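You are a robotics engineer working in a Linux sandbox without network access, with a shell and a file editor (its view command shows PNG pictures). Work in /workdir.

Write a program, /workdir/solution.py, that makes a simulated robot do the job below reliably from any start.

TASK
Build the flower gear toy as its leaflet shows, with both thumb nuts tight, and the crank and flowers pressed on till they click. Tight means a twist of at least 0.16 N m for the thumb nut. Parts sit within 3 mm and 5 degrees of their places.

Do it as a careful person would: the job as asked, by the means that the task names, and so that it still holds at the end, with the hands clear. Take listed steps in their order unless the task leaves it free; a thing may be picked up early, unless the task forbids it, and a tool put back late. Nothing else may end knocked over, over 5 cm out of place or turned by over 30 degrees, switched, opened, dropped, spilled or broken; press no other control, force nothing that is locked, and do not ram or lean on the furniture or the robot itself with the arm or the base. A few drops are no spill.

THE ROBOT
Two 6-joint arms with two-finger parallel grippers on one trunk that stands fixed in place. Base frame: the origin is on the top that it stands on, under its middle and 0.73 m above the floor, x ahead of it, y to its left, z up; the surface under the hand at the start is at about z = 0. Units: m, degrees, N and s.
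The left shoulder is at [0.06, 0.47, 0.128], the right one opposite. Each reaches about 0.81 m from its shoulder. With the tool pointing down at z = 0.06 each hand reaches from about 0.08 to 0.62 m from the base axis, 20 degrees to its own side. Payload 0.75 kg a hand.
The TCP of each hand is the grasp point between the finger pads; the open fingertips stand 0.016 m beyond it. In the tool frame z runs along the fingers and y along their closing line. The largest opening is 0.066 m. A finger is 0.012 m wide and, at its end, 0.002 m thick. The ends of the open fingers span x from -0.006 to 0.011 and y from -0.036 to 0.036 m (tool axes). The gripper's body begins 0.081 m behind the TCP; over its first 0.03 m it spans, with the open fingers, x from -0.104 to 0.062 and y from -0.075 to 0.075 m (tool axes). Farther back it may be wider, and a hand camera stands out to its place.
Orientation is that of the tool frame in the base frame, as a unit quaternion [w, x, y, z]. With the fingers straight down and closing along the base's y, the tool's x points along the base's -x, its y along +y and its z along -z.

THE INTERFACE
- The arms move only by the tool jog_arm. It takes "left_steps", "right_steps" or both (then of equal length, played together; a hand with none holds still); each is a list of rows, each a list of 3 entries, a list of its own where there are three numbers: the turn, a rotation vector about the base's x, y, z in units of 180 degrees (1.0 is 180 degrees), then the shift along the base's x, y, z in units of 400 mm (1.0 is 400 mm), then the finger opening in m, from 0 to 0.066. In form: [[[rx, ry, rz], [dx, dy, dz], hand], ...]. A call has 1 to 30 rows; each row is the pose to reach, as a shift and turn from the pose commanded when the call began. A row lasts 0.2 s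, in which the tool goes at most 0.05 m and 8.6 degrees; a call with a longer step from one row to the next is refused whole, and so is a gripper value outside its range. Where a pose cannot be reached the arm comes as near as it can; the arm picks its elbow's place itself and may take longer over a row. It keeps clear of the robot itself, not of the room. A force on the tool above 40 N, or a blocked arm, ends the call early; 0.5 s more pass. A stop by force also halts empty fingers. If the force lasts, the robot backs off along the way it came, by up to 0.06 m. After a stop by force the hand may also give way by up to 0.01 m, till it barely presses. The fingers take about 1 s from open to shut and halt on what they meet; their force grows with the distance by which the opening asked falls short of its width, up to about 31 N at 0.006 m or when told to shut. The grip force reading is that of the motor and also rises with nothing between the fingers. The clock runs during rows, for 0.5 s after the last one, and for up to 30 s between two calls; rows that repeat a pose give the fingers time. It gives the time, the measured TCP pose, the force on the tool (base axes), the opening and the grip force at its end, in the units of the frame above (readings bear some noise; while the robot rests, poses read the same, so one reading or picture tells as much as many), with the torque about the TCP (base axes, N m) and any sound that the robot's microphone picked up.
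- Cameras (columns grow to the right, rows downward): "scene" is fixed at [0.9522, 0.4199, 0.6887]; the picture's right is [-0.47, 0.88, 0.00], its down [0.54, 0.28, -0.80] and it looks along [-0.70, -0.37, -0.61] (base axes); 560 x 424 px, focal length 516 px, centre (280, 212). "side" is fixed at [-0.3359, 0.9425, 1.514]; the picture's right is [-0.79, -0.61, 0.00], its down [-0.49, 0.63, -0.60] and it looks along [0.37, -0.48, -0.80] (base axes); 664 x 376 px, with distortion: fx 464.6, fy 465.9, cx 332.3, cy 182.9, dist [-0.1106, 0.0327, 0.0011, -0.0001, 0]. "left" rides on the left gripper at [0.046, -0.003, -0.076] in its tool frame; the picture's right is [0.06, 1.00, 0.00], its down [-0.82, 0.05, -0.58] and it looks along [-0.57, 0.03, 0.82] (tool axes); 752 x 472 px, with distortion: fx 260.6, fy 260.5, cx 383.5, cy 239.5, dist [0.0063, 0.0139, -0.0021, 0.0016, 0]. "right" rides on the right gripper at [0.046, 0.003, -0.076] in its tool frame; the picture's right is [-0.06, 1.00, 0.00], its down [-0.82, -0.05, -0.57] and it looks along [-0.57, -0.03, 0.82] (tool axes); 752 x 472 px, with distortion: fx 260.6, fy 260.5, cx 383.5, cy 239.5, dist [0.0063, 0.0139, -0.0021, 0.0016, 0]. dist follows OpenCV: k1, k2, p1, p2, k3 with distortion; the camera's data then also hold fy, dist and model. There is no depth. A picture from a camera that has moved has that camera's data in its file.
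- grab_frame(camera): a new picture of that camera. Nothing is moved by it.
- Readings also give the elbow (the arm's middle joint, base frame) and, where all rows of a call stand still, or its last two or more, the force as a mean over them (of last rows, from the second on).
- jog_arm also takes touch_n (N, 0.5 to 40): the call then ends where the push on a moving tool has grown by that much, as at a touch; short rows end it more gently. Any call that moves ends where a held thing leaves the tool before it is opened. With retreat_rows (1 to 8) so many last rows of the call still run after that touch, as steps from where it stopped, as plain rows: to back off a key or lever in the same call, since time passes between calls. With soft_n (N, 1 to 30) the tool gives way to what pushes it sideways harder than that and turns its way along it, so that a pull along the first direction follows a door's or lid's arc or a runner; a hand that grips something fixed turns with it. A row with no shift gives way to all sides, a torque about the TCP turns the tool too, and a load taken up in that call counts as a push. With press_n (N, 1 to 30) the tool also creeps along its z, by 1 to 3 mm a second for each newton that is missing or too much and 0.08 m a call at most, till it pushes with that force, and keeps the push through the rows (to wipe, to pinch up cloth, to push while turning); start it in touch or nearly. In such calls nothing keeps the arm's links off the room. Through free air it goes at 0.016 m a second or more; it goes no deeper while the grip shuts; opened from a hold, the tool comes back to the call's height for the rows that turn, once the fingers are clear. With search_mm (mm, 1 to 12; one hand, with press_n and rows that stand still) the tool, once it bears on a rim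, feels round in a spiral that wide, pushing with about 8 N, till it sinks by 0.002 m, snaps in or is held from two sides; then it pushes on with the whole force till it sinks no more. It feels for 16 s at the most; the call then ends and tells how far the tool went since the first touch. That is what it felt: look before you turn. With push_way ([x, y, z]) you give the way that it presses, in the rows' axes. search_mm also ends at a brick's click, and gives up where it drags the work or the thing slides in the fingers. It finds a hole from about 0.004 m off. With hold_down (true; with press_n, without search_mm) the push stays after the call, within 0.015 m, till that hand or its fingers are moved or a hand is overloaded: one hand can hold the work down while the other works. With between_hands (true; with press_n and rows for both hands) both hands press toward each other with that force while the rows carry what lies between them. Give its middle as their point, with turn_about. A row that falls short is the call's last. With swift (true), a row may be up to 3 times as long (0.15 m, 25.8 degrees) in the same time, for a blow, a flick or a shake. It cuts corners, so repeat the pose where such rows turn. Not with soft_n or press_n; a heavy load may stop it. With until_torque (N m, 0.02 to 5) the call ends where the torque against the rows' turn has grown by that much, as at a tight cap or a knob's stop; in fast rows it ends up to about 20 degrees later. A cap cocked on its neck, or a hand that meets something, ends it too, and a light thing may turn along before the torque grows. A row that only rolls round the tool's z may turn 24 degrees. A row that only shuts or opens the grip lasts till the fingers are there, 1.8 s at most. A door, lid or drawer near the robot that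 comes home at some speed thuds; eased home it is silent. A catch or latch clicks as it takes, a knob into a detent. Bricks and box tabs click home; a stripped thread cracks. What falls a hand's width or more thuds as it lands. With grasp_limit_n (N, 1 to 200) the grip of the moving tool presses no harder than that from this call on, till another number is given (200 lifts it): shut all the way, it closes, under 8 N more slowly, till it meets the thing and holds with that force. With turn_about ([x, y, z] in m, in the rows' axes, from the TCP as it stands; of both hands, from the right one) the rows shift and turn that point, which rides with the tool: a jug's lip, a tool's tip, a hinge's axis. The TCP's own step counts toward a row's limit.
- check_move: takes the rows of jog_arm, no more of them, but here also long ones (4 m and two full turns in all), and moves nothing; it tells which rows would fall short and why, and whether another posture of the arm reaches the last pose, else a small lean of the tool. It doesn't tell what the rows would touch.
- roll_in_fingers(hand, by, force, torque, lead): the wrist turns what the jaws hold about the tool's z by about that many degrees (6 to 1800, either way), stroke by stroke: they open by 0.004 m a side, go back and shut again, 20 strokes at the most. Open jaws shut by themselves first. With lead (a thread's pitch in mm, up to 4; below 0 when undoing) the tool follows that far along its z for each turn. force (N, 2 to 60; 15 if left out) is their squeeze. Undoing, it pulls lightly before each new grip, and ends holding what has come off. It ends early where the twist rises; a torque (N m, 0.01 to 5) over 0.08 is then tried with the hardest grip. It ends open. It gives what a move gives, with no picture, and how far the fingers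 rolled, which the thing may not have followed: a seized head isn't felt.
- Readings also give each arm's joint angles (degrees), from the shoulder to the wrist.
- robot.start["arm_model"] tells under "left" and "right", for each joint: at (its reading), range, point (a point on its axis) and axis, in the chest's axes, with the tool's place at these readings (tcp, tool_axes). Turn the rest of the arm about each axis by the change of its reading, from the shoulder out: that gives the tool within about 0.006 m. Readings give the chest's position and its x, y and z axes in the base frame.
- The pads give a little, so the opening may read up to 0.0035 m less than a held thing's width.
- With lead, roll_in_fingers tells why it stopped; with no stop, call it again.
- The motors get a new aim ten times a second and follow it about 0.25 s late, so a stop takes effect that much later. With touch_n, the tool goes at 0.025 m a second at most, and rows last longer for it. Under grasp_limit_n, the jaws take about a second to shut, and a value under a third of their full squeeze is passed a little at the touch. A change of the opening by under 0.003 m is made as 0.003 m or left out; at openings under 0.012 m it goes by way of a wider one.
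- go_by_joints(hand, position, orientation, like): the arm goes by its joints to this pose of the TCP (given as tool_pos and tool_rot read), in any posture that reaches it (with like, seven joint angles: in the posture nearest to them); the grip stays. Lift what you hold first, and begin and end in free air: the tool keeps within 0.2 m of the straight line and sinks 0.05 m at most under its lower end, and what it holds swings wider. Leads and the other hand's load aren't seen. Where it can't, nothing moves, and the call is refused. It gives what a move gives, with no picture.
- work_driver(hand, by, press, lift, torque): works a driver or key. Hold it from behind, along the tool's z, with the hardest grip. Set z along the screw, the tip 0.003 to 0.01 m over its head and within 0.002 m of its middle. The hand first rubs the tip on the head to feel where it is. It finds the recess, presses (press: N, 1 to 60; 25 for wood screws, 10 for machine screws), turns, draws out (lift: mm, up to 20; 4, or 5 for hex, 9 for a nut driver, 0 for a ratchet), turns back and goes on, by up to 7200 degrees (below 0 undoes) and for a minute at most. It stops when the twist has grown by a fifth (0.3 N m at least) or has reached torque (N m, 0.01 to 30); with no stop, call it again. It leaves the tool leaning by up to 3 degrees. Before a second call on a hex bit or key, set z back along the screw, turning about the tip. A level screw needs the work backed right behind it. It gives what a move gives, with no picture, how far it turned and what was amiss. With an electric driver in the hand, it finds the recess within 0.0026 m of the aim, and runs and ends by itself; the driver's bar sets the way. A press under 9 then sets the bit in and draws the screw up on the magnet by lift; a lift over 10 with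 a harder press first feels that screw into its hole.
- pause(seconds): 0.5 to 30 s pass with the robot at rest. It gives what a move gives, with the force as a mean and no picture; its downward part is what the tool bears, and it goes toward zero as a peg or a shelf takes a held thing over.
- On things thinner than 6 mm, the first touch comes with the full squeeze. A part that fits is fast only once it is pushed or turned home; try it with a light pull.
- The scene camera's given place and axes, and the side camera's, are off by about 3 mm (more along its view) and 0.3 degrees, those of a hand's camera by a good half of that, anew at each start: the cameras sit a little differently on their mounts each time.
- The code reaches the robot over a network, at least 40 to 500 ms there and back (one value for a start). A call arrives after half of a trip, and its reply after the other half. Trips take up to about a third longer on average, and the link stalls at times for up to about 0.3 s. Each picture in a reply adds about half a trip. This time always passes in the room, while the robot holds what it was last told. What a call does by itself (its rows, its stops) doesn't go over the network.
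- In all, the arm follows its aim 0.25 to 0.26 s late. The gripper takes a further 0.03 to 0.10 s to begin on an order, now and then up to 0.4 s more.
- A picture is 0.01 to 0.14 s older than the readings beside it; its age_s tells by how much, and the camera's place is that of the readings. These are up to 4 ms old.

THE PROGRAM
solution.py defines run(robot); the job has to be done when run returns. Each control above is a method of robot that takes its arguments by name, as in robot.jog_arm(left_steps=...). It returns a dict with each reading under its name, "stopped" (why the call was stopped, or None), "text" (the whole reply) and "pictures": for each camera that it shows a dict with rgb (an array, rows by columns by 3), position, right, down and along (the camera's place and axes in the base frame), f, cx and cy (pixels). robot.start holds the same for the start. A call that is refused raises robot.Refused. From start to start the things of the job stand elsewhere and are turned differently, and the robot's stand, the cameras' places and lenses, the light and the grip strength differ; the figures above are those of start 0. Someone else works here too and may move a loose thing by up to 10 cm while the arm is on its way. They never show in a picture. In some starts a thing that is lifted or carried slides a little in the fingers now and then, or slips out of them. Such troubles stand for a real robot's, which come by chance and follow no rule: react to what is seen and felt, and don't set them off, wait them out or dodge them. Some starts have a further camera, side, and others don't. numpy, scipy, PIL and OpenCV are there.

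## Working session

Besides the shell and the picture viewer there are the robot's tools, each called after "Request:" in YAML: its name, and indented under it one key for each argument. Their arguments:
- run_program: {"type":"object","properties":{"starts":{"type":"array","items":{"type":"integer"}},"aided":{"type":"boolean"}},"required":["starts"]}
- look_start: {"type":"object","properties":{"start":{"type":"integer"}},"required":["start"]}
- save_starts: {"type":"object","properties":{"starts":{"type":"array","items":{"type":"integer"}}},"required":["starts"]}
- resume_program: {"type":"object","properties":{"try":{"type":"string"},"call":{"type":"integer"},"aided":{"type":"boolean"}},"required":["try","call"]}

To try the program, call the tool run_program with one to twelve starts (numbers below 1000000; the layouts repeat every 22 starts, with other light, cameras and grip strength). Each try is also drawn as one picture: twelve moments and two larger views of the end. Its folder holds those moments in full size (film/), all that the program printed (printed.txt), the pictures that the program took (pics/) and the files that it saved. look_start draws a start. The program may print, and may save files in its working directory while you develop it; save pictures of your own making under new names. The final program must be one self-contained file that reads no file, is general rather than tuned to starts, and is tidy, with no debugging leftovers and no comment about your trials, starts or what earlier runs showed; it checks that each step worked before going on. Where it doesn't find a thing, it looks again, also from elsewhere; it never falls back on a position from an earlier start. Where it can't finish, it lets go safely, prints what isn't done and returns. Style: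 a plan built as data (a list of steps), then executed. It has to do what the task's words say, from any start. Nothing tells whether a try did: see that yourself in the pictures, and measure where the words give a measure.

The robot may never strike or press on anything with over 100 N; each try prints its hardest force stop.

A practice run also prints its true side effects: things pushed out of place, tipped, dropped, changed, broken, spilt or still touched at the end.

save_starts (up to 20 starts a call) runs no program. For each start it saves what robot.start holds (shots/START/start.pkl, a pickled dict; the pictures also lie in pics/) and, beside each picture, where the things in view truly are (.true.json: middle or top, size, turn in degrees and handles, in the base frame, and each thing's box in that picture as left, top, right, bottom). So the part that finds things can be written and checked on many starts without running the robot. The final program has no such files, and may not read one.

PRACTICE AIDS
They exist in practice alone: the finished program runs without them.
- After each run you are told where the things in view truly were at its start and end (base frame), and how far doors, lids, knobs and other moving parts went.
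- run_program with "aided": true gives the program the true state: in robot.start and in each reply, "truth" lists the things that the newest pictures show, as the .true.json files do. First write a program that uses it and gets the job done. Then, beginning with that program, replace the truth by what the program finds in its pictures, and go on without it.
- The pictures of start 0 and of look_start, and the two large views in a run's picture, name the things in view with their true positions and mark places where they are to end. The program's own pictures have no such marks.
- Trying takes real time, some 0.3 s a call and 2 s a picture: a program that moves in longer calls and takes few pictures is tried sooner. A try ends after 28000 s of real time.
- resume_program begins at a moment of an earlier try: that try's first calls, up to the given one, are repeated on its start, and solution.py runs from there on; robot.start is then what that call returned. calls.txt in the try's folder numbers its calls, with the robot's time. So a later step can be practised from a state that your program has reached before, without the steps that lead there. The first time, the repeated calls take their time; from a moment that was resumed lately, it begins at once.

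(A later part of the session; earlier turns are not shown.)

View /workdir/tmp/m_scene_0.png

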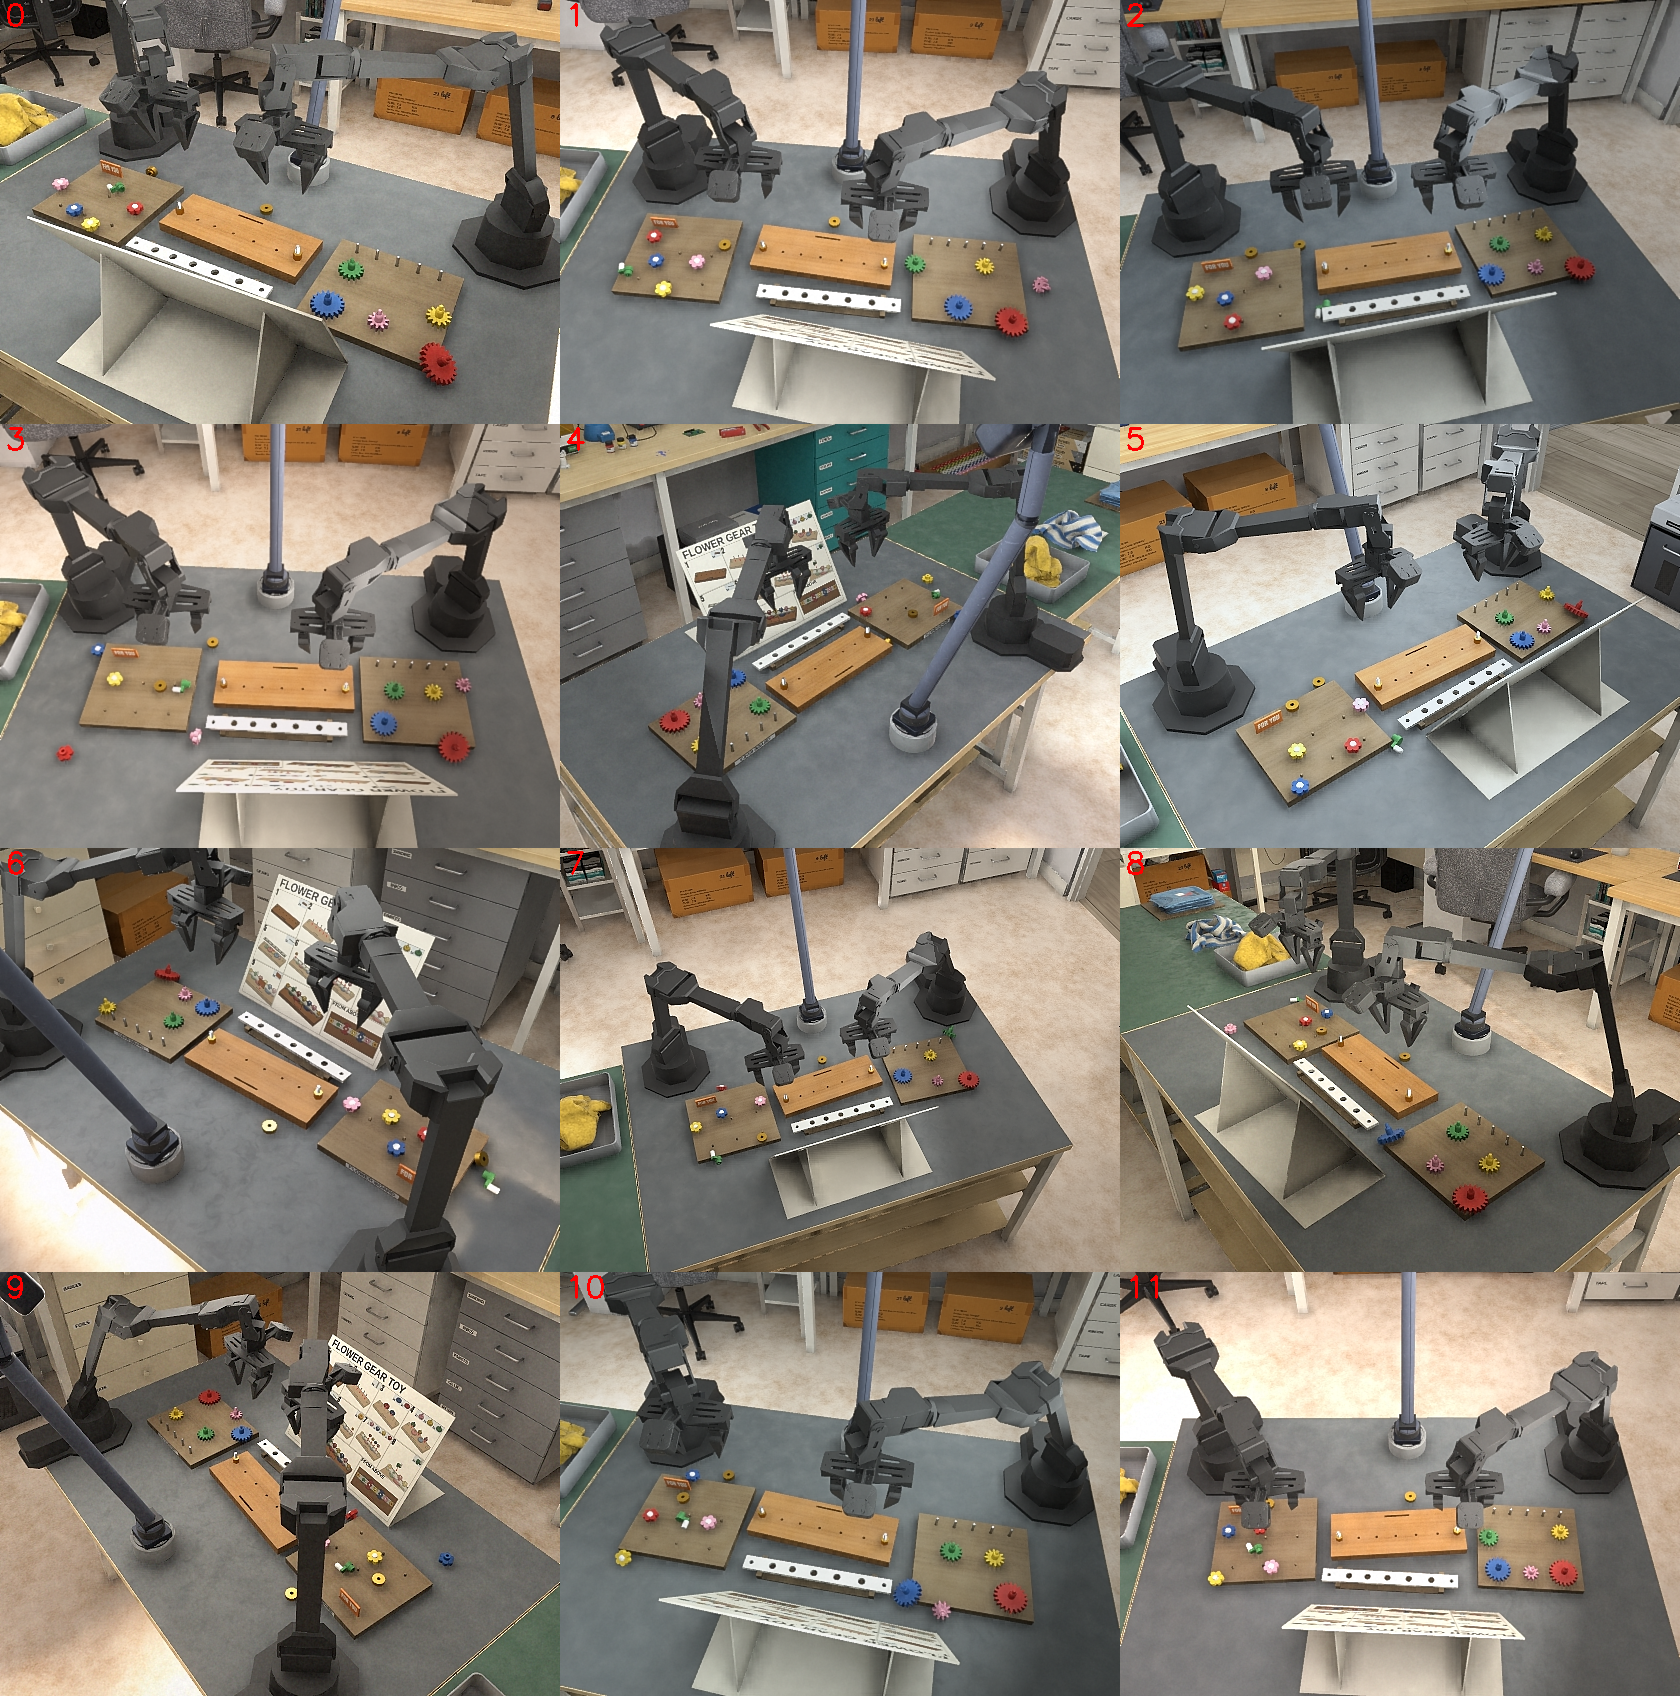

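View /workdir/tmp/m_scene_12.png

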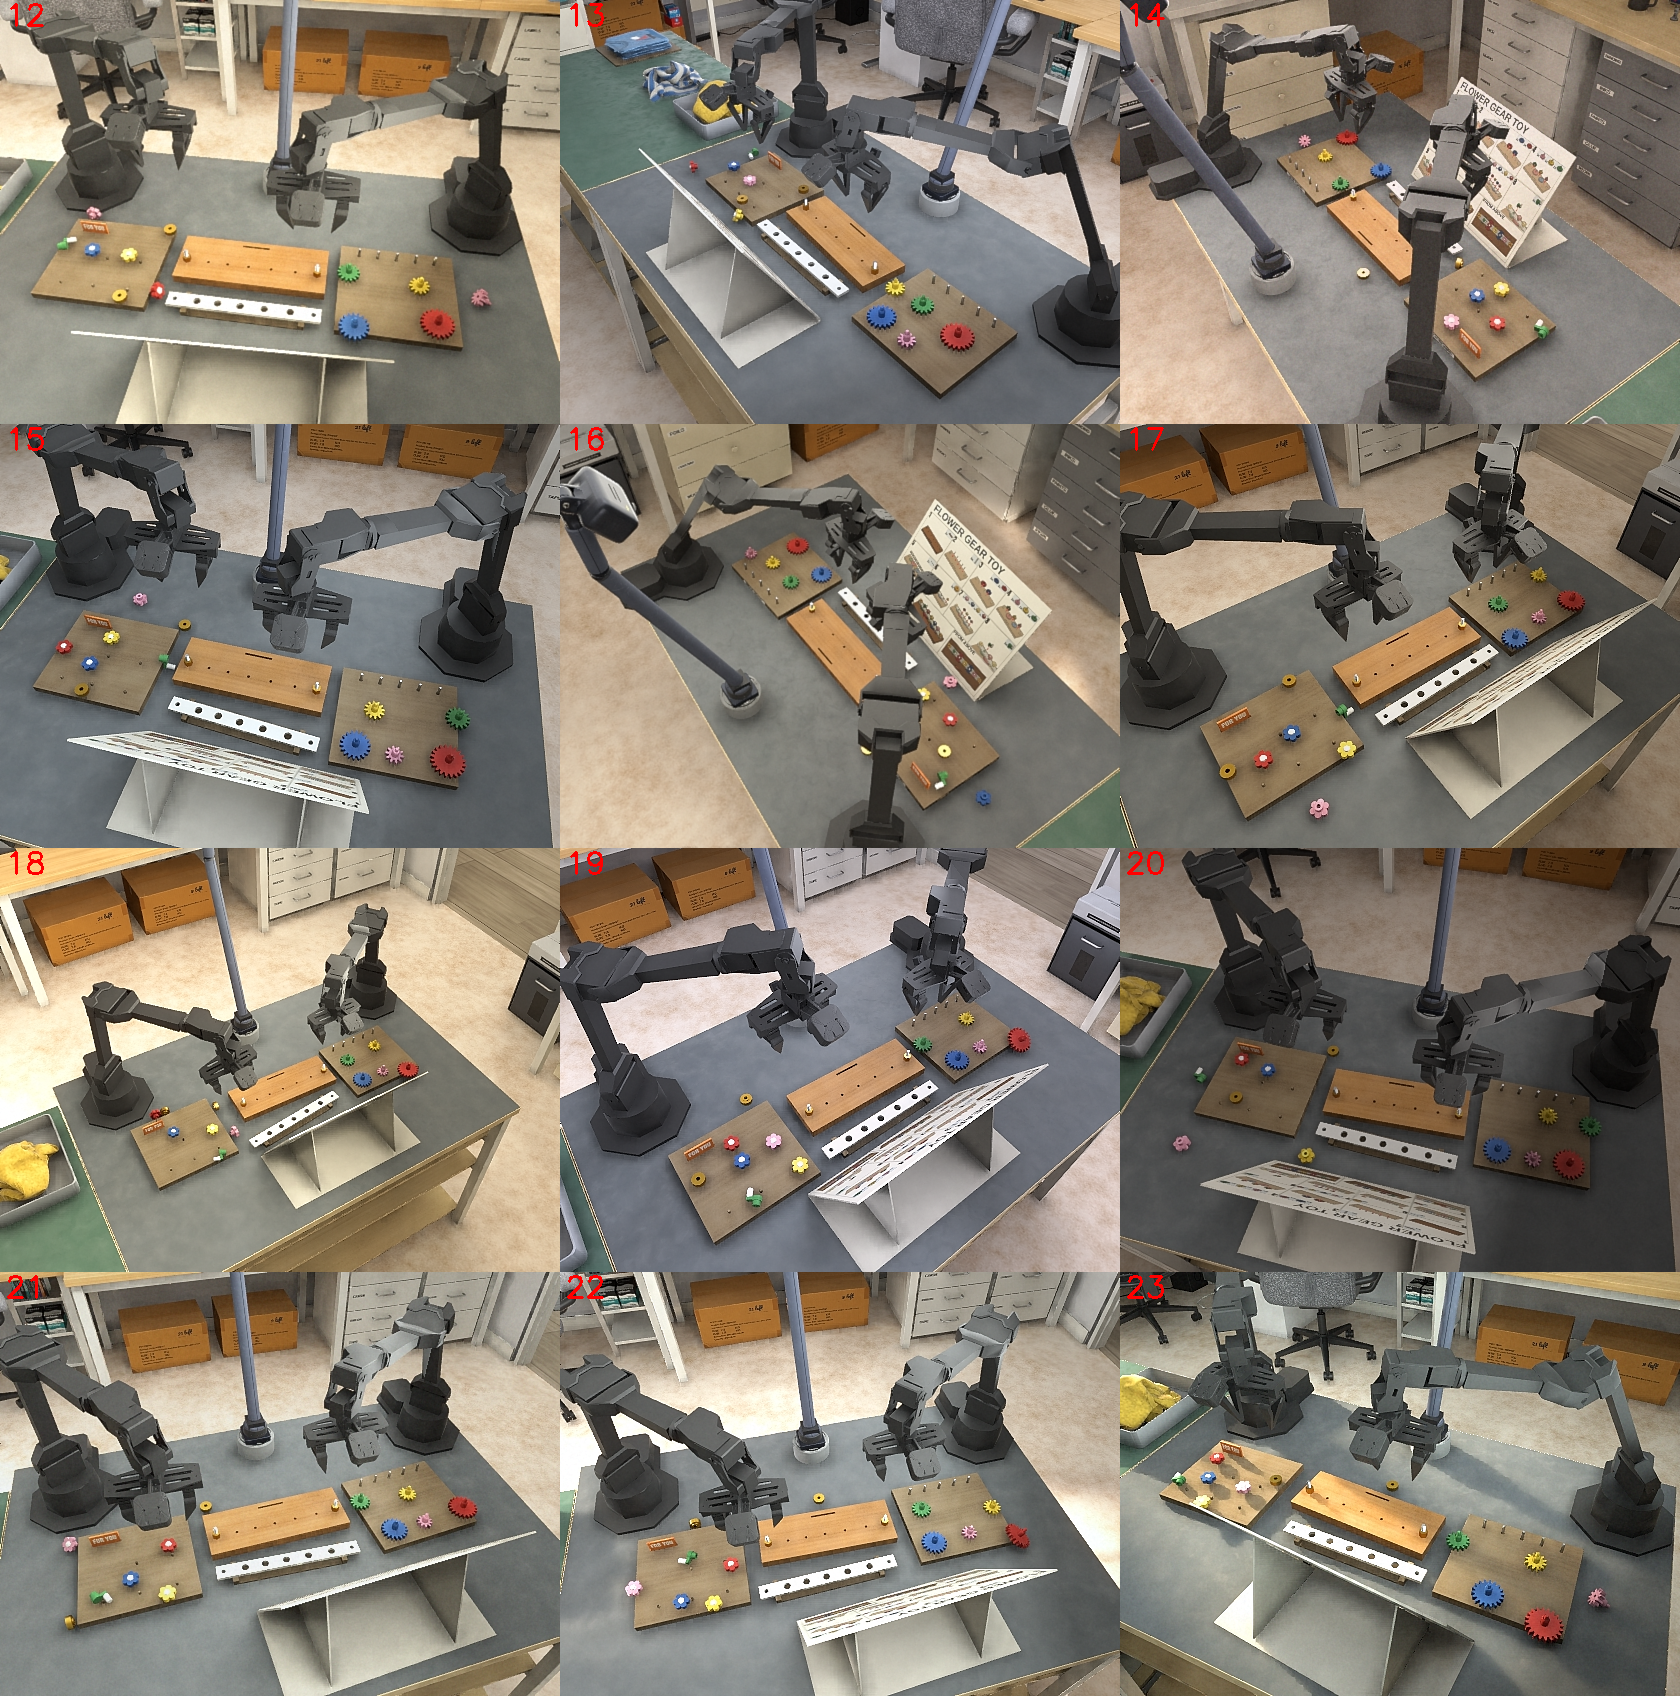

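```bash
cd /workdir; python3 - <<'E'
import json,pickle
for s in range(22):
    T={}
    for c in ['scene','right','left','side']:
        try: d=json.load(open(f'shots/{s}/pics/000_{c}.true.json'))
        except: continue
        for x in d['things']: T[(x['name'],tuple(x['centre']))]=x
    print('==',s,' | '.join(f"{k[0].replace(' hub','').replace('gear toy ','').replace('thumb ','')} {x['centre'][0]*1000:.0f},{x['centre'][1]*1000:.0f},{x['centre'][2]*1000:.0f} y{x['yaw']:.0f}"+(f" T{x['tilt']}" if x['tilt'] else '') for k,x in T.items() if 'axle' not in k[0]))
E
```

```text
== 0 base 283,-21,27 y-92 | green gear 282,220,34 y115 | red gear 410,419,31 y-84 T30 | yellow gear 320,391,34 y-133 | blue gear 380,215,34 y-39 | pink gear 376,305,34 y-134 | bridge strip 403,-43,18 y-89 | gift sign 235,-400,26 y-90 | green crank 282,-345,25 y-24 T90 | red flower 328,-250,28 y-172 | yellow flower 412,-294,28 y-161
== 1 base 284,-35,27 y-93 | green gear 289,174,34 y175 | red gear 409,373,34 y107 | yellow gear 279,329,34 y117 | blue gear 388,266,34 y168 | pink gear 309,460,11 y160 T121 | bridge strip 394,-11,18 y-91 | gift sign 242,-427,26 y-89 | green crank 375,-470,25 y-70 T90 | red flower 284,-436,28 y-64 | yellow flower 418,-366,28 y12 | blue flower 349,-408,28 y-1 | pink flower 342,-315,28 y170 | nut 179,-23,7 y-97 | nut 288,-266,24 y-12 | bridge rest 394,-11,7 y-91
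== 2 base 280,-25,27 y-90 | green gear 287,243,34 y-85 | red gear 390,393,34 y67 | yellow gear 280,356,34 y-51 | blue gear 371,193,34 y33 | pink gear 373,295,34 y-17 | bridge strip 400,-25,18 y-90 | gift sign 235,-400,26 y-90 | green crank 380,-179,8 y-98 T90 | red flower 391,-356,28 y-135 | yellow flower 303,-438,28 y-135 | blue flower 330,-375,28 y41 | pink flower 276,-298,28 y-90 | nut 185,-221,7 y-46 | nut 204,-329,24 y-15 | bridge rest 400,-25,7 y-90
== 3 base 293,41,27 y-89 | green gear 295,295,34 y-90 | red gear 430,411,31 y95 T29 | yellow gear 295,385,34 y-56 | blue gear 380,265,34 y-39 | pink gear 272,456,34 y37 | bridge strip 399,29,18 y-90 | gift sign 235,-350,26 y-90 | green crank 315,-197,25 y-4 T90 | red flower 486,-421,11 y-74 T180 | yellow flower 309,-355,28 y102 | blue flower 218,-427,11 y73 | pink flower 434,-145,17 y172 T90 | nut 176,-147,7 y13 | nut 319,-246,24 y166 | bridge rest 399,29,7 y-90
== 4 base 280,-25,27 y-90 | green gear 284,193,34 y-45 | red gear 379,354,34 y-70 | yellow gear 277,353,34 y-143 | blue gear 403,179,34 y98 | pink gear 387,279,34 y-19 | bridge strip 403,-43,18 y-90 | gift sign 235,-400,26 y-90 | green crank 289,-449,25 y-10 T90 | red flower 368,-238,28 y2 | yellow flower 373,-515,11 y-119 T180 | blue flower 187,-420,15 y-67 T66 | pink flower 433,-292,15 y21 T67 | nut 247,-199,14 y-163 T138 | nut 274,-326,24 y-65 | bridge rest 403,-43,7 y-90
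== 5 base 286,-20,27 y-94 | green gear 282,238,34 y-88 | red gear 370,415,32 y84 T32 | yellow gear 281,397,34 y110 | blue gear 368,211,34 y-37 | pink gear 370,286,34 y-20 | bridge strip 400,-25,18 y-90 | gift sign 235,-400,26 y-90 | green crank 429,-212,8 y-77 T90 | red flower 392,-296,28 y-66 | yellow flower 337,-391,28 y115 | blue flower 413,-428,28 y27 | pink flower 311,-222,28 y-126 | nut 180,-248,7 y56 | nut 221,-337,24 y12 | leaflet 542,57,133 y-91
== 6 base 279,-13,27 y-88 | green gear 287,248,34 y-87 | red gear 418,403,29 y-100 T25 | yellow gear 224,408,34 y98 | blue gear 373,222,34 y-36 | pink gear 374,297,34 y-19 | bridge strip 394,-13,18 y-95 | gift sign 233,-397,26 y-92 | green crank 328,-505,8 y177 T90 | red flower 335,-371,28 y179 | yellow flower 333,-297,28 y-116
== 7 base 280,-33,27 y-86 | green gear 202,419,28 y71 T39 | red gear 404,386,34 y42 | yellow gear 278,312,34 y178 | blue gear 325,198,34 y128 | pink gear 379,292,34 y122 | bridge strip 400,-25,18 y-90 | gift sign 235,-400,26 y-90 | green crank 422,-409,15 y-88 T87 | red flower 187,-347,13 y105 T47 | yellow flower 316,-444,28 y-115 | blue flower 290,-364,28 y-176 | pink flower 285,-246,28 y-139 | nut 174,-18,7 y107 | nut 407,-271,24 y-33 | bridge rest 400,-25,7 y-90
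== 8 base 278,-40,27 y-92 | green gear 282,245,34 y-67 | red gear 390,391,34 y154 | yellow gear 301,353,34 y-179 | blue gear 397,160,31 y-162 T34 | pink gear 385,290,34 y-22 | bridge strip 403,-41,18 y-91 | gift sign 235,-400,26 y-90 | green crank 245,-471,15 y68 T90 | red flower 296,-334,28 y149 | yellow flower 371,-238,28 y75 | blue flower 229,-333,28 y-50
== 9 base 277,-37,27 y-94 | green gear 295,245,34 y-90 | red gear 393,380,34 y-111 | yellow gear 273,366,34 y-21 | blue gear 374,187,34 y22 | pink gear 408,263,34 y117 | bridge strip 400,-25,18 y-90 | gift sign 238,-400,26 y-92 | green crank 295,-322,25 y-179 T90 | red flower 417,-215,16 y-129 T69 | yellow flower 361,-346,28 y175 | blue flower 499,-437,11 y89 T180 | pink flower 297,-243,28 y-43 | nut 165,-299,7 y68 | nut 328,-392,24 y159 | bridge rest 400,-25,7 y-90
== 10 base 278,-36,27 y-94 | green gear 295,245,34 y-90 | red gear 380,365,34 y-73 | yellow gear 295,335,34 y-56 | blue gear 407,158,30 y-35 T30 | pink gear 438,233,24 y-153 T44 | bridge strip 400,-25,18 y-90 | gift sign 235,-400,26 y-90 | green crank 330,-349,25 y91 T90 | red flower 333,-421,28 y-127 | yellow flower 437,-438,13 y20 T44 | blue flower 203,-375,28 y92 | pink flower 327,-286,28 y-62 | nut 169,-300,7 y-150 | nut 269,-372,24 y174 | bridge rest 400,-25,7 y-90
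== 11 base 281,-26,27 y-87 | green gear 298,191,34 y177 | red gear 392,354,34 y-77 | yellow gear 286,362,34 y-102 | blue gear 382,204,34 y-43 | pink gear 392,279,34 y-26 | bridge strip 401,-44,18 y-94 | gift sign 223,-405,26 y-87 | green crank 325,-363,25 y-60 T90 | red flower 275,-355,28 y-84 | yellow flower 406,-438,28 y-22 | blue flower 283,-429,28 y-115 | pink flower 378,-316,28 y-69 | nut 173,6,7 y-100
== 12 base 280,-25,27 y-90 | green gear 276,180,34 y169 | red gear 377,355,34 y-73 | yellow gear 292,325,34 y-57 | blue gear 407,197,34 y65 | pink gear 298,456,11 y117 T121 | bridge strip 391,-23,18 y-90 | gift sign 235,-400,26 y-90 | green crank 286,-443,25 y-156 T90 | red flower 376,-207,15 y174 T64 | yellow flower 303,-291,28 y-62 | blue flower 300,-376,28 y24 | pink flower 180,-432,16 y86 T90 | nut 212,-229,24 y-64 | nut 407,-271,24 y17 | bridge rest 391,-23,7 y-90
== 13 base 288,-33,27 y-94 | green gear 296,240,34 y-89 | red gear 302,341,34 y48 | yellow gear 307,171,34 y-89 | blue gear 382,213,34 y-38 | pink gear 385,288,34 y-21 | bridge strip 400,-45,18 y-89 | gift sign 235,-400,26 y-90 | green crank 243,-502,8 y-18 T90 | red flower 416,-535,17 y69 T90 | yellow flower 433,-264,15 y-105 T60
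== 14 base 275,-22,27 y-89 | green gear 287,193,34 y-138 | red gear 416,378,34 y-39 | yellow gear 314,327,34 y-84 | blue gear 411,185,34 y178 | pink gear 309,454,11 y-30 T121 | bridge strip 398,-27,18 y-93 | gift sign 238,-408,26 y-89 | green crank 387,-460,25 y111 T90 | red flower 317,-401,28 y-129 | yellow flower 387,-335,28 y64
== 15 base 275,29,27 y-90 | green gear 279,454,34 y-108 | red gear 375,439,34 y103 | yellow gear 303,291,34 y-108 | blue gear 387,265,34 y-37 | pink gear 389,341,34 y-20 | bridge strip 394,42,18 y-93 | gift sign 235,-350,26 y-90 | green crank 290,-160,17 y-13 T97 | red flower 318,-388,28 y66 | yellow flower 269,-300,28 y13 | blue flower 344,-313,28 y0 | pink flower 129,-299,11 y87 T180 | nut 178,-165,7 y137
== 16 base 276,-11,27 y-87 | green gear 286,250,34 y-86 | red gear 374,360,34 y179 | yellow gear 279,340,34 y-52 | blue gear 373,227,34 y-35 | pink gear 244,408,34 y-4 | bridge strip 396,-6,18 y-89 | gift sign 235,-400,26 y-90 | green crank 267,-431,25 y-102 T90 | red flower 378,-330,28 y-96 | yellow flower 366,-243,28 y-81 | blue flower 326,-511,11 y107 T180 | pink flower 455,-243,11 y-26 T180 | nut 180,-276,7 y-62 | nut 317,-384,24 y-77 | bridge rest 396,-6,7 y-89
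== 17 base 289,-18,27 y-91 | green gear 295,245,34 y-90 | red gear 389,398,34 y-75 | yellow gear 281,399,34 y-113 | blue gear 397,200,34 y108 | pink gear 385,290,34 y-22 | bridge strip 392,-12,18 y-89 | gift sign 235,-400,26 y-90 | green crank 334,-210,17 y-18 T96 | red flower 346,-389,28 y-71 | yellow flower 418,-255,28 y-176 | blue flower 327,-322,28 y-74 | pink flower 476,-349,11 y19 T180 | nut 210,-269,24 y70 | nut 328,-451,24 y-167 | leaflet 545,66,133 y-90
== 18 base 275,-12,27 y-92 | green gear 288,223,34 y176 | red gear 418,364,34 y86 | yellow gear 281,335,34 y7 | blue gear 380,215,34 y-39 | pink gear 385,290,34 y-22 | bridge strip 401,-42,18 y-84 | gift sign 230,-417,26 y-90 | green crank 408,-293,25 y-22 T90 | red flower 180,-392,16 y-93 T90 | yellow flower 323,-273,28 y93 | blue flower 274,-373,28 y30 | pink flower 352,-219,17 y-176 T90 | nut 237,-223,13 y0 T90 | nut 179,-362,13 y81 T90 | flower board 305,-357,12 y-90
== 19 base 289,-24,27 y-92 | green gear 293,181,34 y-91 | red gear 431,394,30 y-12 T29 | yellow gear 295,335,34 y-56 | blue gear 380,215,34 y-39 | pink gear 385,290,34 y-22 | bridge strip 399,-36,18 y-90 | gift sign 240,-402,26 y-90 | green crank 395,-359,25 y-126 T90 | red flower 266,-341,28 y99 | yellow flower 394,-251,28 y-86 | blue flower 315,-342,28 y-90 | pink flower 315,-267,28 y-90 | nut 168,-258,7 y23 T180
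== 20 base 284,-20,27 y-87 | green gear 244,406,34 y177 | red gear 345,365,34 y-72 | yellow gear 242,314,34 y-31 | blue gear 349,215,34 y-38 | pink gear 352,290,34 y-21 | bridge strip 394,-19,18 y-91 | gift sign 235,-400,26 y-90 | green crank 321,-496,8 y-92 T90 | red flower 268,-408,28 y87 | yellow flower 455,-179,11 y-129 T180 | blue flower 281,-335,28 y-18 | pink flower 492,-453,11 y116 T180 | nut 178,-211,7 y108 | nut 366,-378,24 y46 | bridge rest 394,-19,7 y-91
== 21 base 280,-25,27 y-90 | green gear 286,182,34 y-17 | red gear 371,405,34 y-170 | yellow gear 296,300,34 y-111 | blue gear 385,222,34 y-36 | pink gear 386,297,34 y-19 | bridge strip 393,-29,18 y-94 | gift sign 235,-400,26 y-90 | green crank 380,-414,25 y118 T90 | red flower 291,-269,28 y18 | yellow flower 410,-286,28 y160 | blue flower 355,-353,28 y53 | pink flower 211,-477,13 y62 T44 | nut 183,-171,7 y66 | nut 408,-473,13 y-173 T90 | flower board 310,-340,12 y-90
```

Request:
look_start:
  start: 9

```text
t: 0.0
left_tool_pos: [0.34, 0.0913, 0.2493]
left_tool_rot: [-0.005, 0.004, 1.0, 0.005]
left_force: [1.0, -0.6, 0.2]
left_moment: [0.0, 0.0, -0.01]
left_width: 0.0661
left_finger_force: 0.1
left_joint angles: [53.5, 25.8, 0.0, 49.4, 0.2, 105.7, 53.1]
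left_elbow: [0.17, 0.322, 0.372]
right_tool_pos: [0.3122, -0.1653, 0.2844]
right_tool_rot: [-0.004, -0.003, 1.0, -0.005]
right_force: [0.4, 0.0, -0.6]
right_moment: [-0.03, 0.0, 0.01]
right_width: 0.0661
right_finger_force: 0.0
right_joint angles: [50.4, 9.1, 0.0, 67.5, 0.1, 104.1, 50.0]
right_elbow: [0.128, -0.388, 0.4148]
chest position: [0.0001, -0.0, 0.1281]
chest axes: [[1.0, -0.0004, 0.0], [0.0004, 1.0, 0.0], [0.0, 0.0, 1.0]]
pictures: runs/003_start9/pics/000_scene.png, runs/003_start9/pics/000_right.png, runs/003_start9/pics/000_left.png, runs/003_start9/pics/000_side.png
```

```bash
cd /workdir; python3 - <<'E'
import cv2
im=cv2.imread('shots/0/pics/000_left.png')[210:472,130:560]
im=cv2.rotate(im,cv2.ROTATE_180)
cv2.imwrite('tmp/a.png',cv2.resize(im,None,fx=3.5,fy=3.5,interpolation=cv2.INTER_CUBIC))
E
```

```text
(no output)
```

View /workdir/tmp/a.png

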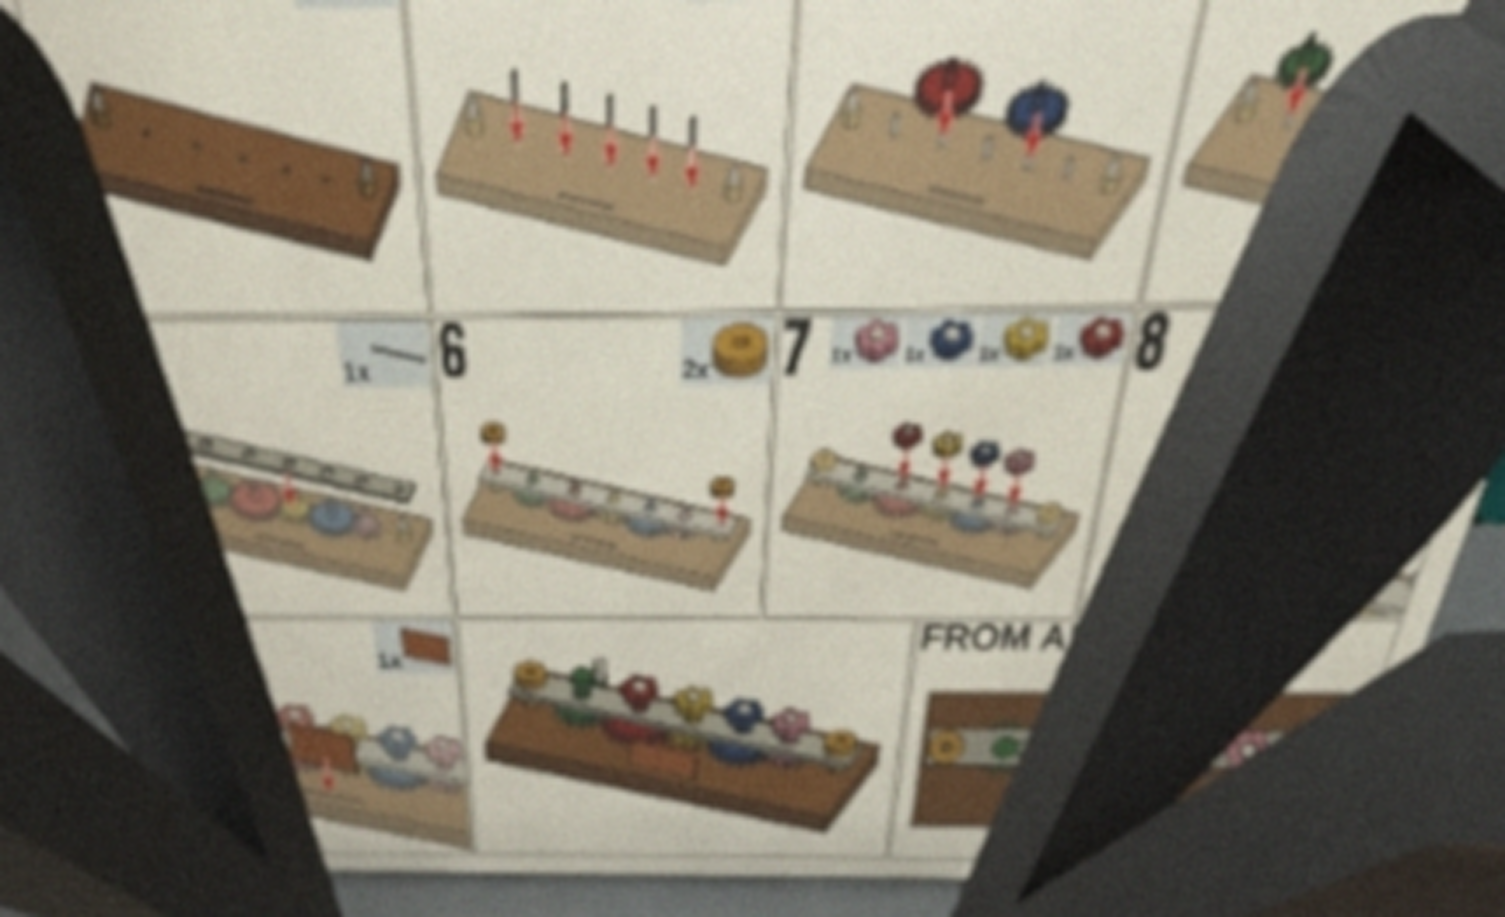

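View /workdir/runs/003_start9/pics/000_scene.png

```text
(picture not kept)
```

```bash
cd /workdir; cat > solution.py <<'E'
import numpy as np, os, sys, time, pickle
from scipy.spatial.transform import Rotation as Rot
def run(robot):
    print(os.getcwd(), os.listdir('.'), sys.path, os.cpu_count())
    try: print(os.listdir('/workdir'))
    except Exception as e: print(e)
    print([a for a in dir(robot) if not a.startswith('_')])
    print(robot.start.keys())
    print(robot.start.get('truth'))
    t=time.time()
    r=robot.jog_arm(left_steps=[[[0,0,0],[0,0,0.05],0.066]]*3)
    print(time.time()-t, r.keys(), r['pictures'].keys()); print(r['text'])
    t=time.time()
    r=robot.grab_frame(camera='left')
    print(time.time()-t, r.keys(), r['pictures'].keys()); print(r['text'])
    rows=[[[0,-i*5/180,0],[-0.1*i/8/0.4,-0.05*i/8/0.4,0],0.066] for i in range(1,9)]
    t=time.time()
    r=robot.check_move(left_steps=rows); print(r['text'])
    r=robot.jog_arm(left_steps=rows)
    print(time.time()-t, r['pictures'].keys()); print(r['text'])
    r=robot.grab_frame(camera='left')
    r=robot.pause(seconds=1); print(r['text'])
E
```

```text
(no output)
```

Request:
run_program:
  starts: [0]
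  aided: true

```text
start 0: the program ran to its end; ended at 6 s after 6 calls; force stops 0; side effects: none; picture: runs/004_start0/film.png
truly, at the start (base frame, m): gear toy base middle [0.283, -0.021, 0.027], turned -92.0 degrees; steel axle middle [0.225, 0.37, 0.022], turned -90.0 degrees; green hub gear middle [0.282, 0.22, 0.034], turned 115.0 degrees; steel axle middle [0.225, 0.33, 0.022], turned -90.0 degrees; red hub gear middle [0.41, 0.419, 0.031], turned -84.0 degrees; steel axle middle [0.225, 0.29, 0.022], turned -90.0 degrees; yellow hub gear middle [0.32, 0.391, 0.034], turned -133.0 degrees; steel axle middle [0.225, 0.25, 0.022], turned -90.0 degrees; blue hub gear middle [0.38, 0.215, 0.034], turned -39.0 degrees; steel axle middle [0.225, 0.21, 0.022], turned -90.0 degrees; pink hub gear middle [0.376, 0.305, 0.034], turned -134.0 degrees; bridge strip middle [0.403, -0.043, 0.018], turned -89.0 degrees; gift sign middle [0.235, -0.4, 0.026], turned -90.0 degrees; green crank middle [0.282, -0.345, 0.025], turned -24.0 degrees; red flower middle [0.328, -0.25, 0.028], turned -172.0 degrees; yellow flower middle [0.412, -0.294, 0.028], turned -161.0 degrees
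truly, at the end (base frame, m): gear toy base middle [0.283, -0.021, 0.027], turned -92.0 degrees; steel axle middle [0.225, 0.37, 0.022], turned -90.0 degrees; green hub gear middle [0.282, 0.22, 0.034], turned 115.0 degrees; steel axle middle [0.225, 0.33, 0.022], turned -90.0 degrees; red hub gear middle [0.41, 0.419, 0.031], turned -84.0 degrees; steel axle middle [0.225, 0.29, 0.022], turned -90.0 degrees; yellow hub gear middle [0.32, 0.391, 0.034], turned -133.0 degrees; steel axle middle [0.225, 0.25, 0.022], turned -90.0 degrees; blue hub gear middle [0.38, 0.215, 0.034], turned -39.0 degrees; steel axle middle [0.225, 0.21, 0.022], turned -90.0 degrees; pink hub gear middle [0.376, 0.305, 0.034], turned -134.0 degrees; bridge strip middle [0.403, -0.043, 0.018], turned -89.0 degrees; gift sign middle [0.235, -0.4, 0.026], turned -90.0 degrees; green crank middle [0.282, -0.345, 0.025], turned -24.0 degrees; red flower middle [0.328, -0.25, 0.028], turned -172.0 degrees; yellow flower middle [0.412, -0.294, 0.028], turned -161.0 degrees
_pos: [0.3336, 0.1106, 0.2394]
left_tool_rot: [-0.005, 0.003, 1.0, 0.007]
left_force: [-6.4, 9.5, -5.8]
left_mean force: [-6.92, 9.03, -5.62]
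left_moment: [-0.14, -0.22, 0.03]
left_width: 0.0659
left_finger_force: 0.1
left_joint angles: [52.7, 20.2, 0.0, 60.2, 0.0, 100.6, 52.4]
left_elbow: [0.1571, 0.3431, 0.389]
right_tool_pos: [0.3203, -0.1484, 0.2183]
right_tool_rot: [-0.004, -0.002, 1.0, -0.006]
right_force: [0.4, 0.0, -0.8]
right_mean force: [-0.3, -0.14, -0.1]
right_moment: [0.0, -0.02, 0.0]
right_width: 0.0659
right_finger_force: 0.0
right_joint angles: [51.0, 11.2, 0.0, 77.4, 0.0, 92.2, 50.7]
right_elbow: [0.1331, -0.379, 0.4111]
left joints allow a turn about the tool's z of: [220.0, -120.0]
chest position: [-0.0002, 0.0, 0.128]
chest axes: [[1.0, 0.0, 0.0], [0.0, 1.0, 0.0], [0.0, 0.0, 1.0]]
0.6511292457580566 dict_keys(['stopped', 'text', 'taken', 'truth', 'pictures']) dict_keys(['left'])
taken
every row is in reach
1.371746301651001 dict_keys([])
t: 3.9
left_tool_pos: [0.2339, 0.056, 0.2364]
left_tool_rot: [0.336, 0.006, 0.942, 0.005]
left_force: [1.2, -5.1, 1.8]
left_moment: [-0.17, 0.12, -0.12]
left_width: 0.0659
left_finger_force: 0.0
left_joint angles: [83.5, 11.6, 0.0, 82.1, -39.4, 83.4, 86.4]
left_elbow: [0.0731, 0.3521, 0.4099]
right_tool_pos: [0.3203, -0.1484, 0.2183]
right_tool_rot: [-0.004, -0.002, 1.0, -0.006]
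right_force: [-1.0, -0.5, 0.3]
right_moment: [-0.01, -0.01, -0.04]
right_width: 0.0659
right_finger_force: 0.1
right_joint angles: [51.0, 11.2, 0.0, 77.4, 0.0, 92.2, 50.7]
right_elbow: [0.1331, -0.379, 0.4111]
left joints allow a turn about the tool's z of: [260.0, -80.0]
chest position: [-0.0002, 0.0, 0.128]
chest axes: [[1.0, 0.0, 0.0], [0.0, 1.0, 0.0], [0.0, 0.0, 1.0]]
t: 5.8
left_tool_pos: [0.2344, 0.0565, 0.2362]
left_tool_rot: [0.338, 0.005, 0.941, 0.007]
left_force: [1.0, -5.5, 1.8]
left_mean force: [1.05, -5.64, 1.8]
left_moment: [-0.12, 0.07, -0.09]
left_width: 0.0659
left_finger_force: 0.0
left_joint angles: [83.5, 11.6, 0.0, 82.2, -39.5, 83.4, 86.5]
left_elbow: [0.0731, 0.3521, 0.4099]
right_tool_pos: [0.3204, -0.1484, 0.2183]
right_tool_rot: [-0.004, -0.002, 1.0, -0.006]
right_force: [-0.9, -0.1, 0.6]
right_mean force: [-0.16, -0.28, -0.31]
right_moment: [-0.02, -0.01, 0.05]
right_width: 0.0659
right_finger_force: 0.0
right_joint angles: [51.0, 11.2, 0.0, 77.4, 0.0, 92.2, 50.7]
right_elbow: [0.1339, -0.3792, 0.4109]
chest position: [-0.0002, 0.0, 0.128]
chest axes: [[1.0, 0.0, 0.0], [0.0, 1.0, 0.0], [0.0, 0.0, 1.0]]
```

```bash
cd /workdir; ls -R runs/004_start0; head -c 2500 runs/004_start0/printed.txt; echo; grep -n "dict_keys" runs/004_start0/printed.txt | cut -c1-700; cat runs/004_start0/calls.txt; cat runs/004_start0/pics/*left*.json | cut -c1-1000
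```

```text
runs/004_start0:
calls.txt
film
film.png
pics
printed.txt
solution.py

runs/004_start0/film:
00_0s.png
01_0s.png
02_0s.png
03_6s.png
04_6s.png
05_6s.png
06_6s.png
07_6s.png
08_6s.png
09_6s.png
10_6s.png
11_6s.png

runs/004_start0/pics:
000_left.json
000_left.png
000_right.json
000_right.png
000_scene.json
000_scene.png
000_side.json
000_side.png
002_left.json
002_left.png
005_left.json
005_left.png
['shots', 'solution.py', 'tmp', 'pics', 'start0', 'runs']
['Refused', 'start']
dict_keys(['stopped', 'text', 't', 'left_tool_pos', 'left_tool_rot', 'left_force', 'left_moment', 'left_width', 'left_finger_force', 'left_joint angles', 'left_elbow', 'right_tool_pos', 'right_tool_rot', 'right_force', 'right_moment', 'right_width', 'right_finger_force', 'right_joint angles', 'right_elbow', 'chest position', 'chest axes', 'truth', 'pictures', 'arm_model'])
[{'name': 'gear toy base', 'centre': [0.283, -0.021, 0.027], 'size': [0.32, 0.116, 0.054], 'yaw': -92.0, 'tilt': 0, 'foot_top_z': [0.0, 0.055]}, {'name': 'steel axle', 'centre': [0.225, 0.37, 0.022], 'size': [0.006, 0.006, 0.034], 'yaw': -90.0, 'tilt': 0, 'foot_top_z': [0.005, 0.039]}, {'name': 'green hub gear', 'centre': [0.282, 0.22, 0.034], 'size': [0.047, 0.047, 0.034], 'yaw': 115.0, 'tilt': 0, 'foot_top_z': [0.017, 0.051]}, {'name': 'steel axle', 'centre': [0.225, 0.33, 0.022], 'size': [0.006, 0.006, 0.034], 'yaw': -90.0, 'tilt': 0, 'foot_top_z': [0.005, 0.039]}, {'name': 'red hub gear', 'centre': [0.41, 0.419, 0.031], 'size': [0.065, 0.065, 0.034], 'yaw': -84.0, 'tilt': 30, 'foot_top_z': [-0.001, 0.064]}, {'name': 'steel axle', 'centre': [0.225, 0.29, 0.022], 'size': [0.006, 0.006, 0.034], 'yaw': -90.0, 'tilt': 0, 'foot_top_z': [0.005, 0.039]}, {'name': 'yellow hub gear', 'centre': [0.32, 0.391, 0.034], 'size':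 [0.041, 0.041, 0.034], 'yaw': -133.0, 'tilt': 0, 'foot_top_z': [0.017, 0.051]}, {'name': 'steel axle', 'centre': [0.225, 0.25, 0.022], 'size': [0.006, 0.006, 0.034], 'yaw': -90.0, 'tilt': 0, 'foot_top_z': [0.005, 0.039]}, {'name': 'blue hub gear', 'centre': [0.38, 0.215, 0.034], 'size': [0.059, 0.059, 0.034], 'yaw': -39.0, 'tilt': 0, 'foot_top_z': [0.017, 0.051]}, {'name': 'steel axle', 'centre': [0.225, 0.21, 0.022], 'size': [0.006, 0.006, 0.034], 'yaw': -90.0, 'tilt': 0, 'foot_top_z': [0.005, 0.039]}, {'name': 'pink hub gear', 'centre': [0.376, 0.305, 0.034], 'size': [0.035, 0.034, 0.034], 'yaw': -134.0, 'tilt': 0, 'foot_top_z': [0.017, 0.
4:dict_keys(['stopped', 'text', 't', 'left_tool_pos', 'left_tool_rot', 'left_force', 'left_moment', 'left_width', 'left_finger_force', 'left_joint angles', 'left_elbow', 'right_tool_pos', 'right_tool_rot', 'right_force', 'right_moment', 'right_width', 'right_finger_force', 'right_joint angles', 'right_elbow', 'chest position', 'chest axes', 'truth', 'pictures', 'arm_model'])
6:0.6640982627868652 dict_keys(['stopped', 'text', 't', 'left_tool_pos', 'left_tool_rot', 'left_force', 'left_mean force', 'left_moment', 'left_width', 'left_finger_force', 'left_joint angles', 'left_elbow', 'right_tool_pos', 'right_tool_rot', 'right_force', 'right_mean force', 'right_moment', 'right_width', 'right_finger_force', 'right_joint angles', 'right_elbow', "left joints allow a turn about the tool's z of", 'chest position', 'chest axes', 'truth', 'pictures']) dict_keys([])
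29:0.6511292457580566 dict_keys(['stopped', 'text', 'taken', 'truth', 'pictures']) dict_keys(['left'])
32:1.371746301651001 dict_keys([])
1 1.2 s jog_arm
2 1.4 s grab_frame
3 1.7 s check_move
4 3.9 s jog_arm
5 4.1 s grab_frame
6 5.8 s pause
{"position": [0.2893, 0.1046, 0.2945], "right": [-0.0551, 0.9984, 0.0133], "down": [0.8234, 0.0378, 0.5663], "along": [0.5648, 0.0421, -0.8242], "f": 260.6, "cx": 383.5, "cy": 239.5, "fy": 260.5, "dist": [0.0063, 0.0139, -0.0021, 0.0016, 0], "model": "radial", "age_s": 0.086}{"position": [0.2881, 0.1066, 0.3164], "right": [-0.055, 0.9984, 0.0125], "down": [0.8233, 0.0383, 0.5662], "along": [0.5649, 0.0415, -0.8241], "f": 260.6, "cx": 383.5, "cy": 239.5, "fy": 260.5, "dist": [0.0063, 0.0139, -0.0021, 0.0016, 0], "model": "radial", "age_s": 0.115}{"position": [0.1502, 0.0532, 0.2661], "right": [-0.0405, 0.9988, -0.0247], "down": [0.2662, 0.0346, 0.9633], "along": [0.9631, 0.0325, -0.2673], "f": 260.6, "cx": 383.5, "cy": 239.5, "fy": 260.5, "dist": [0.0063, 0.0139, -0.0021, 0.0016, 0], "model": "radial", "age_s": 0.107}
```

View /workdir/runs/004_start0/film.png

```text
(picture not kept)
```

```bash
mkdir -p /workdir/dev; cd /workdir; cat > dev/lib0.py <<'E'
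import numpy as np, pickle, os
from scipy.spatial.transform import Rotation as Rot
def quatR(q): return Rot.from_quat([q[1],q[2],q[3],q[0]]).as_matrix()
def Rz(a): return Rot.from_euler('z',a,degrees=True).as_matrix()
def Ry(a): return Rot.from_euler('y',a,degrees=True).as_matrix()
def Rx(a): return Rot.from_euler('x',a,degrees=True).as_matrix()
def down(yaw=0,pitch=0,roll=0):
    # pitch>0: fingers lean toward the camera's viewing side
    return Rz(yaw)@Ry(-pitch)@Rx(roll)@np.diag([-1.,1,-1])
class Bot:
    def __init__(s,robot):
        s.r=robot; s.last=robot.start; s.n=0; s.log=[]
        s.cmd={h:[np.array(s.last[h+'_tool_pos']),quatR(s.last[h+'_tool_rot']),min(0.066,s.last[h+'_width'])] for h in('left','right')}
    def pos(s,h): return np.array(s.last[h+'_tool_pos'])
    def rot(s,h): return quatR(s.last[h+'_tool_rot'])
    def rows(s,h,poses,**kw):
        for k in range(0,len(poses),30):
            p0,R0,_=s.cmd[h]
            ch=poses[k:k+30]
            rows=[[(Rot.from_matrix(R@R0.T).as_rotvec()/np.pi).tolist(),((p-p0)/0.4).tolist(),float(w)] for p,R,w in ch]
            s.last=s.r.jog_arm(**{h+'_steps':rows},**kw)
            s.cmd[h]=list(ch[-1])
            s.log.append((h,ch,kw,{k:v for k,v in s.last.items() if k not in('pictures',)}))
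            if s.last['stopped']:
                print('STOP',s.last['stopped']); s.cmd[h][0]=s.pos(h); s.cmd[h][1]=s.rot(h); break
        return s.last
    def move(s,h,p=None,R=None,w=None,step=0.03,hold=1,**kw):
        p0,R0,w0=s.cmd[h]
        p=p0 if p is None else np.array(p,float); R=R0 if R is None else R; w=w0 if w is None else w
        rv=Rot.from_matrix(R@R0.T).as_rotvec()
        n=int(max(1,np.ceil(np.linalg.norm(p-p0)/step),np.ceil(np.degrees(np.linalg.norm(rv))/8)))
        poses=[(p0+(p-p0)*i/n,Rot.from_rotvec(rv*i/n).as_matrix()@R0,w) for i in range(1,n+1)]
        return s.rows(h,poses+[poses[-1]]*hold,**kw)
    def snap(s,cam,tag=''):
        r=s.r.grab_frame(camera=cam)
        d=dict(r['pictures'][cam]); d['cam']=cam; d['read']={k:v for k,v in s.last.items() if k not in('pictures','text','truth')}; d['truth']=r.get('truth'); d['cmd']={h:list(v) for h,v in s.cmd.items()}
        os.makedirs('snaps',exist_ok=True)
        pickle.dump(d,open(f'snaps/{s.n:03d}_{cam}_{tag}.pkl','wb')); s.n+=1
        return d
    def save(s): pickle.dump(s.log,open('log.pkl','wb'))
E
cat > solution.py <<'E'
import sys; sys.path.insert(0,'/workdir/dev')
from lib0 import *
def run(robot):
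    b=Bot(robot)
    b.move('right',[0.28,-0.36,0.2],down())
    # leaflet
    for y in (0.14,0.0,-0.06):
        b.move('left',[0.36,y,0.20],down(0,15)); b.snap('left','leaf')
        b.move('left',[0.40,y,0.14],down(0,5)); b.snap('left','leaf')
    # base
    for x,y,z,yaw in [(0.28,-0.02,0.18,0),(0.24,-0.02,0.12,0),(0.26,0.09,0.09,0),(0.26,0.0,0.07,0),(0.26,-0.10,0.09,0),(0.20,-0.02,0.07,0),(0.19,0.11,0.05,0),(0.34,0.09,0.09,0),(0.37,0.09,0.06,0),(0.37,-0.03,0.06,0),(0.37,-0.15,0.06,0),(0.3,0,0.15,0)]:
        b.move('left',[x,y,z],down(yaw)); b.snap('left','base')
    for x,y,z,yaw in [(0.28,0.3,0.2,0),(0.21,0.25,0.08,0),(0.21,0.33,0.07,0),(0.282,0.22,0.08,0),(0.36,0.215,0.08,0),(0.376,0.305,0.075,0),(0.32,0.391,0.075,0),(0.40,0.419,0.09,0),(0.40,0.419,0.09,-90),(0.3,0.3,0.2,0)]:
        b.move('left',[x,y,z],down(yaw)); b.snap('left','gear')
    for x,y,z,yaw in [(0.28,-0.36,0.2,0),(0.22,-0.40,0.09,0),(0.20,-0.40,0.075,0),(0.282,-0.345,0.07,0),(0.282,-0.345,0.07,70),(0.282,-0.345,0.07,-70),(0.328,-0.25,0.065,0),(0.40,-0.294,0.065,0),(0.30,-0.30,0.12,0),(0.183,-0.328,0.07,0),(0.183,-0.328,0.07,90),(0.2,-0.2,0.12,0),(0.177,-0.017,0.08,0),(0.177,-0.017,0.035,0),(0.2,-0.1,0.15,0)]:
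        b.move('right',[x,y,z],down(yaw)); b.snap('right','fl')
    b.save()
E
```

```text
(no output)
```

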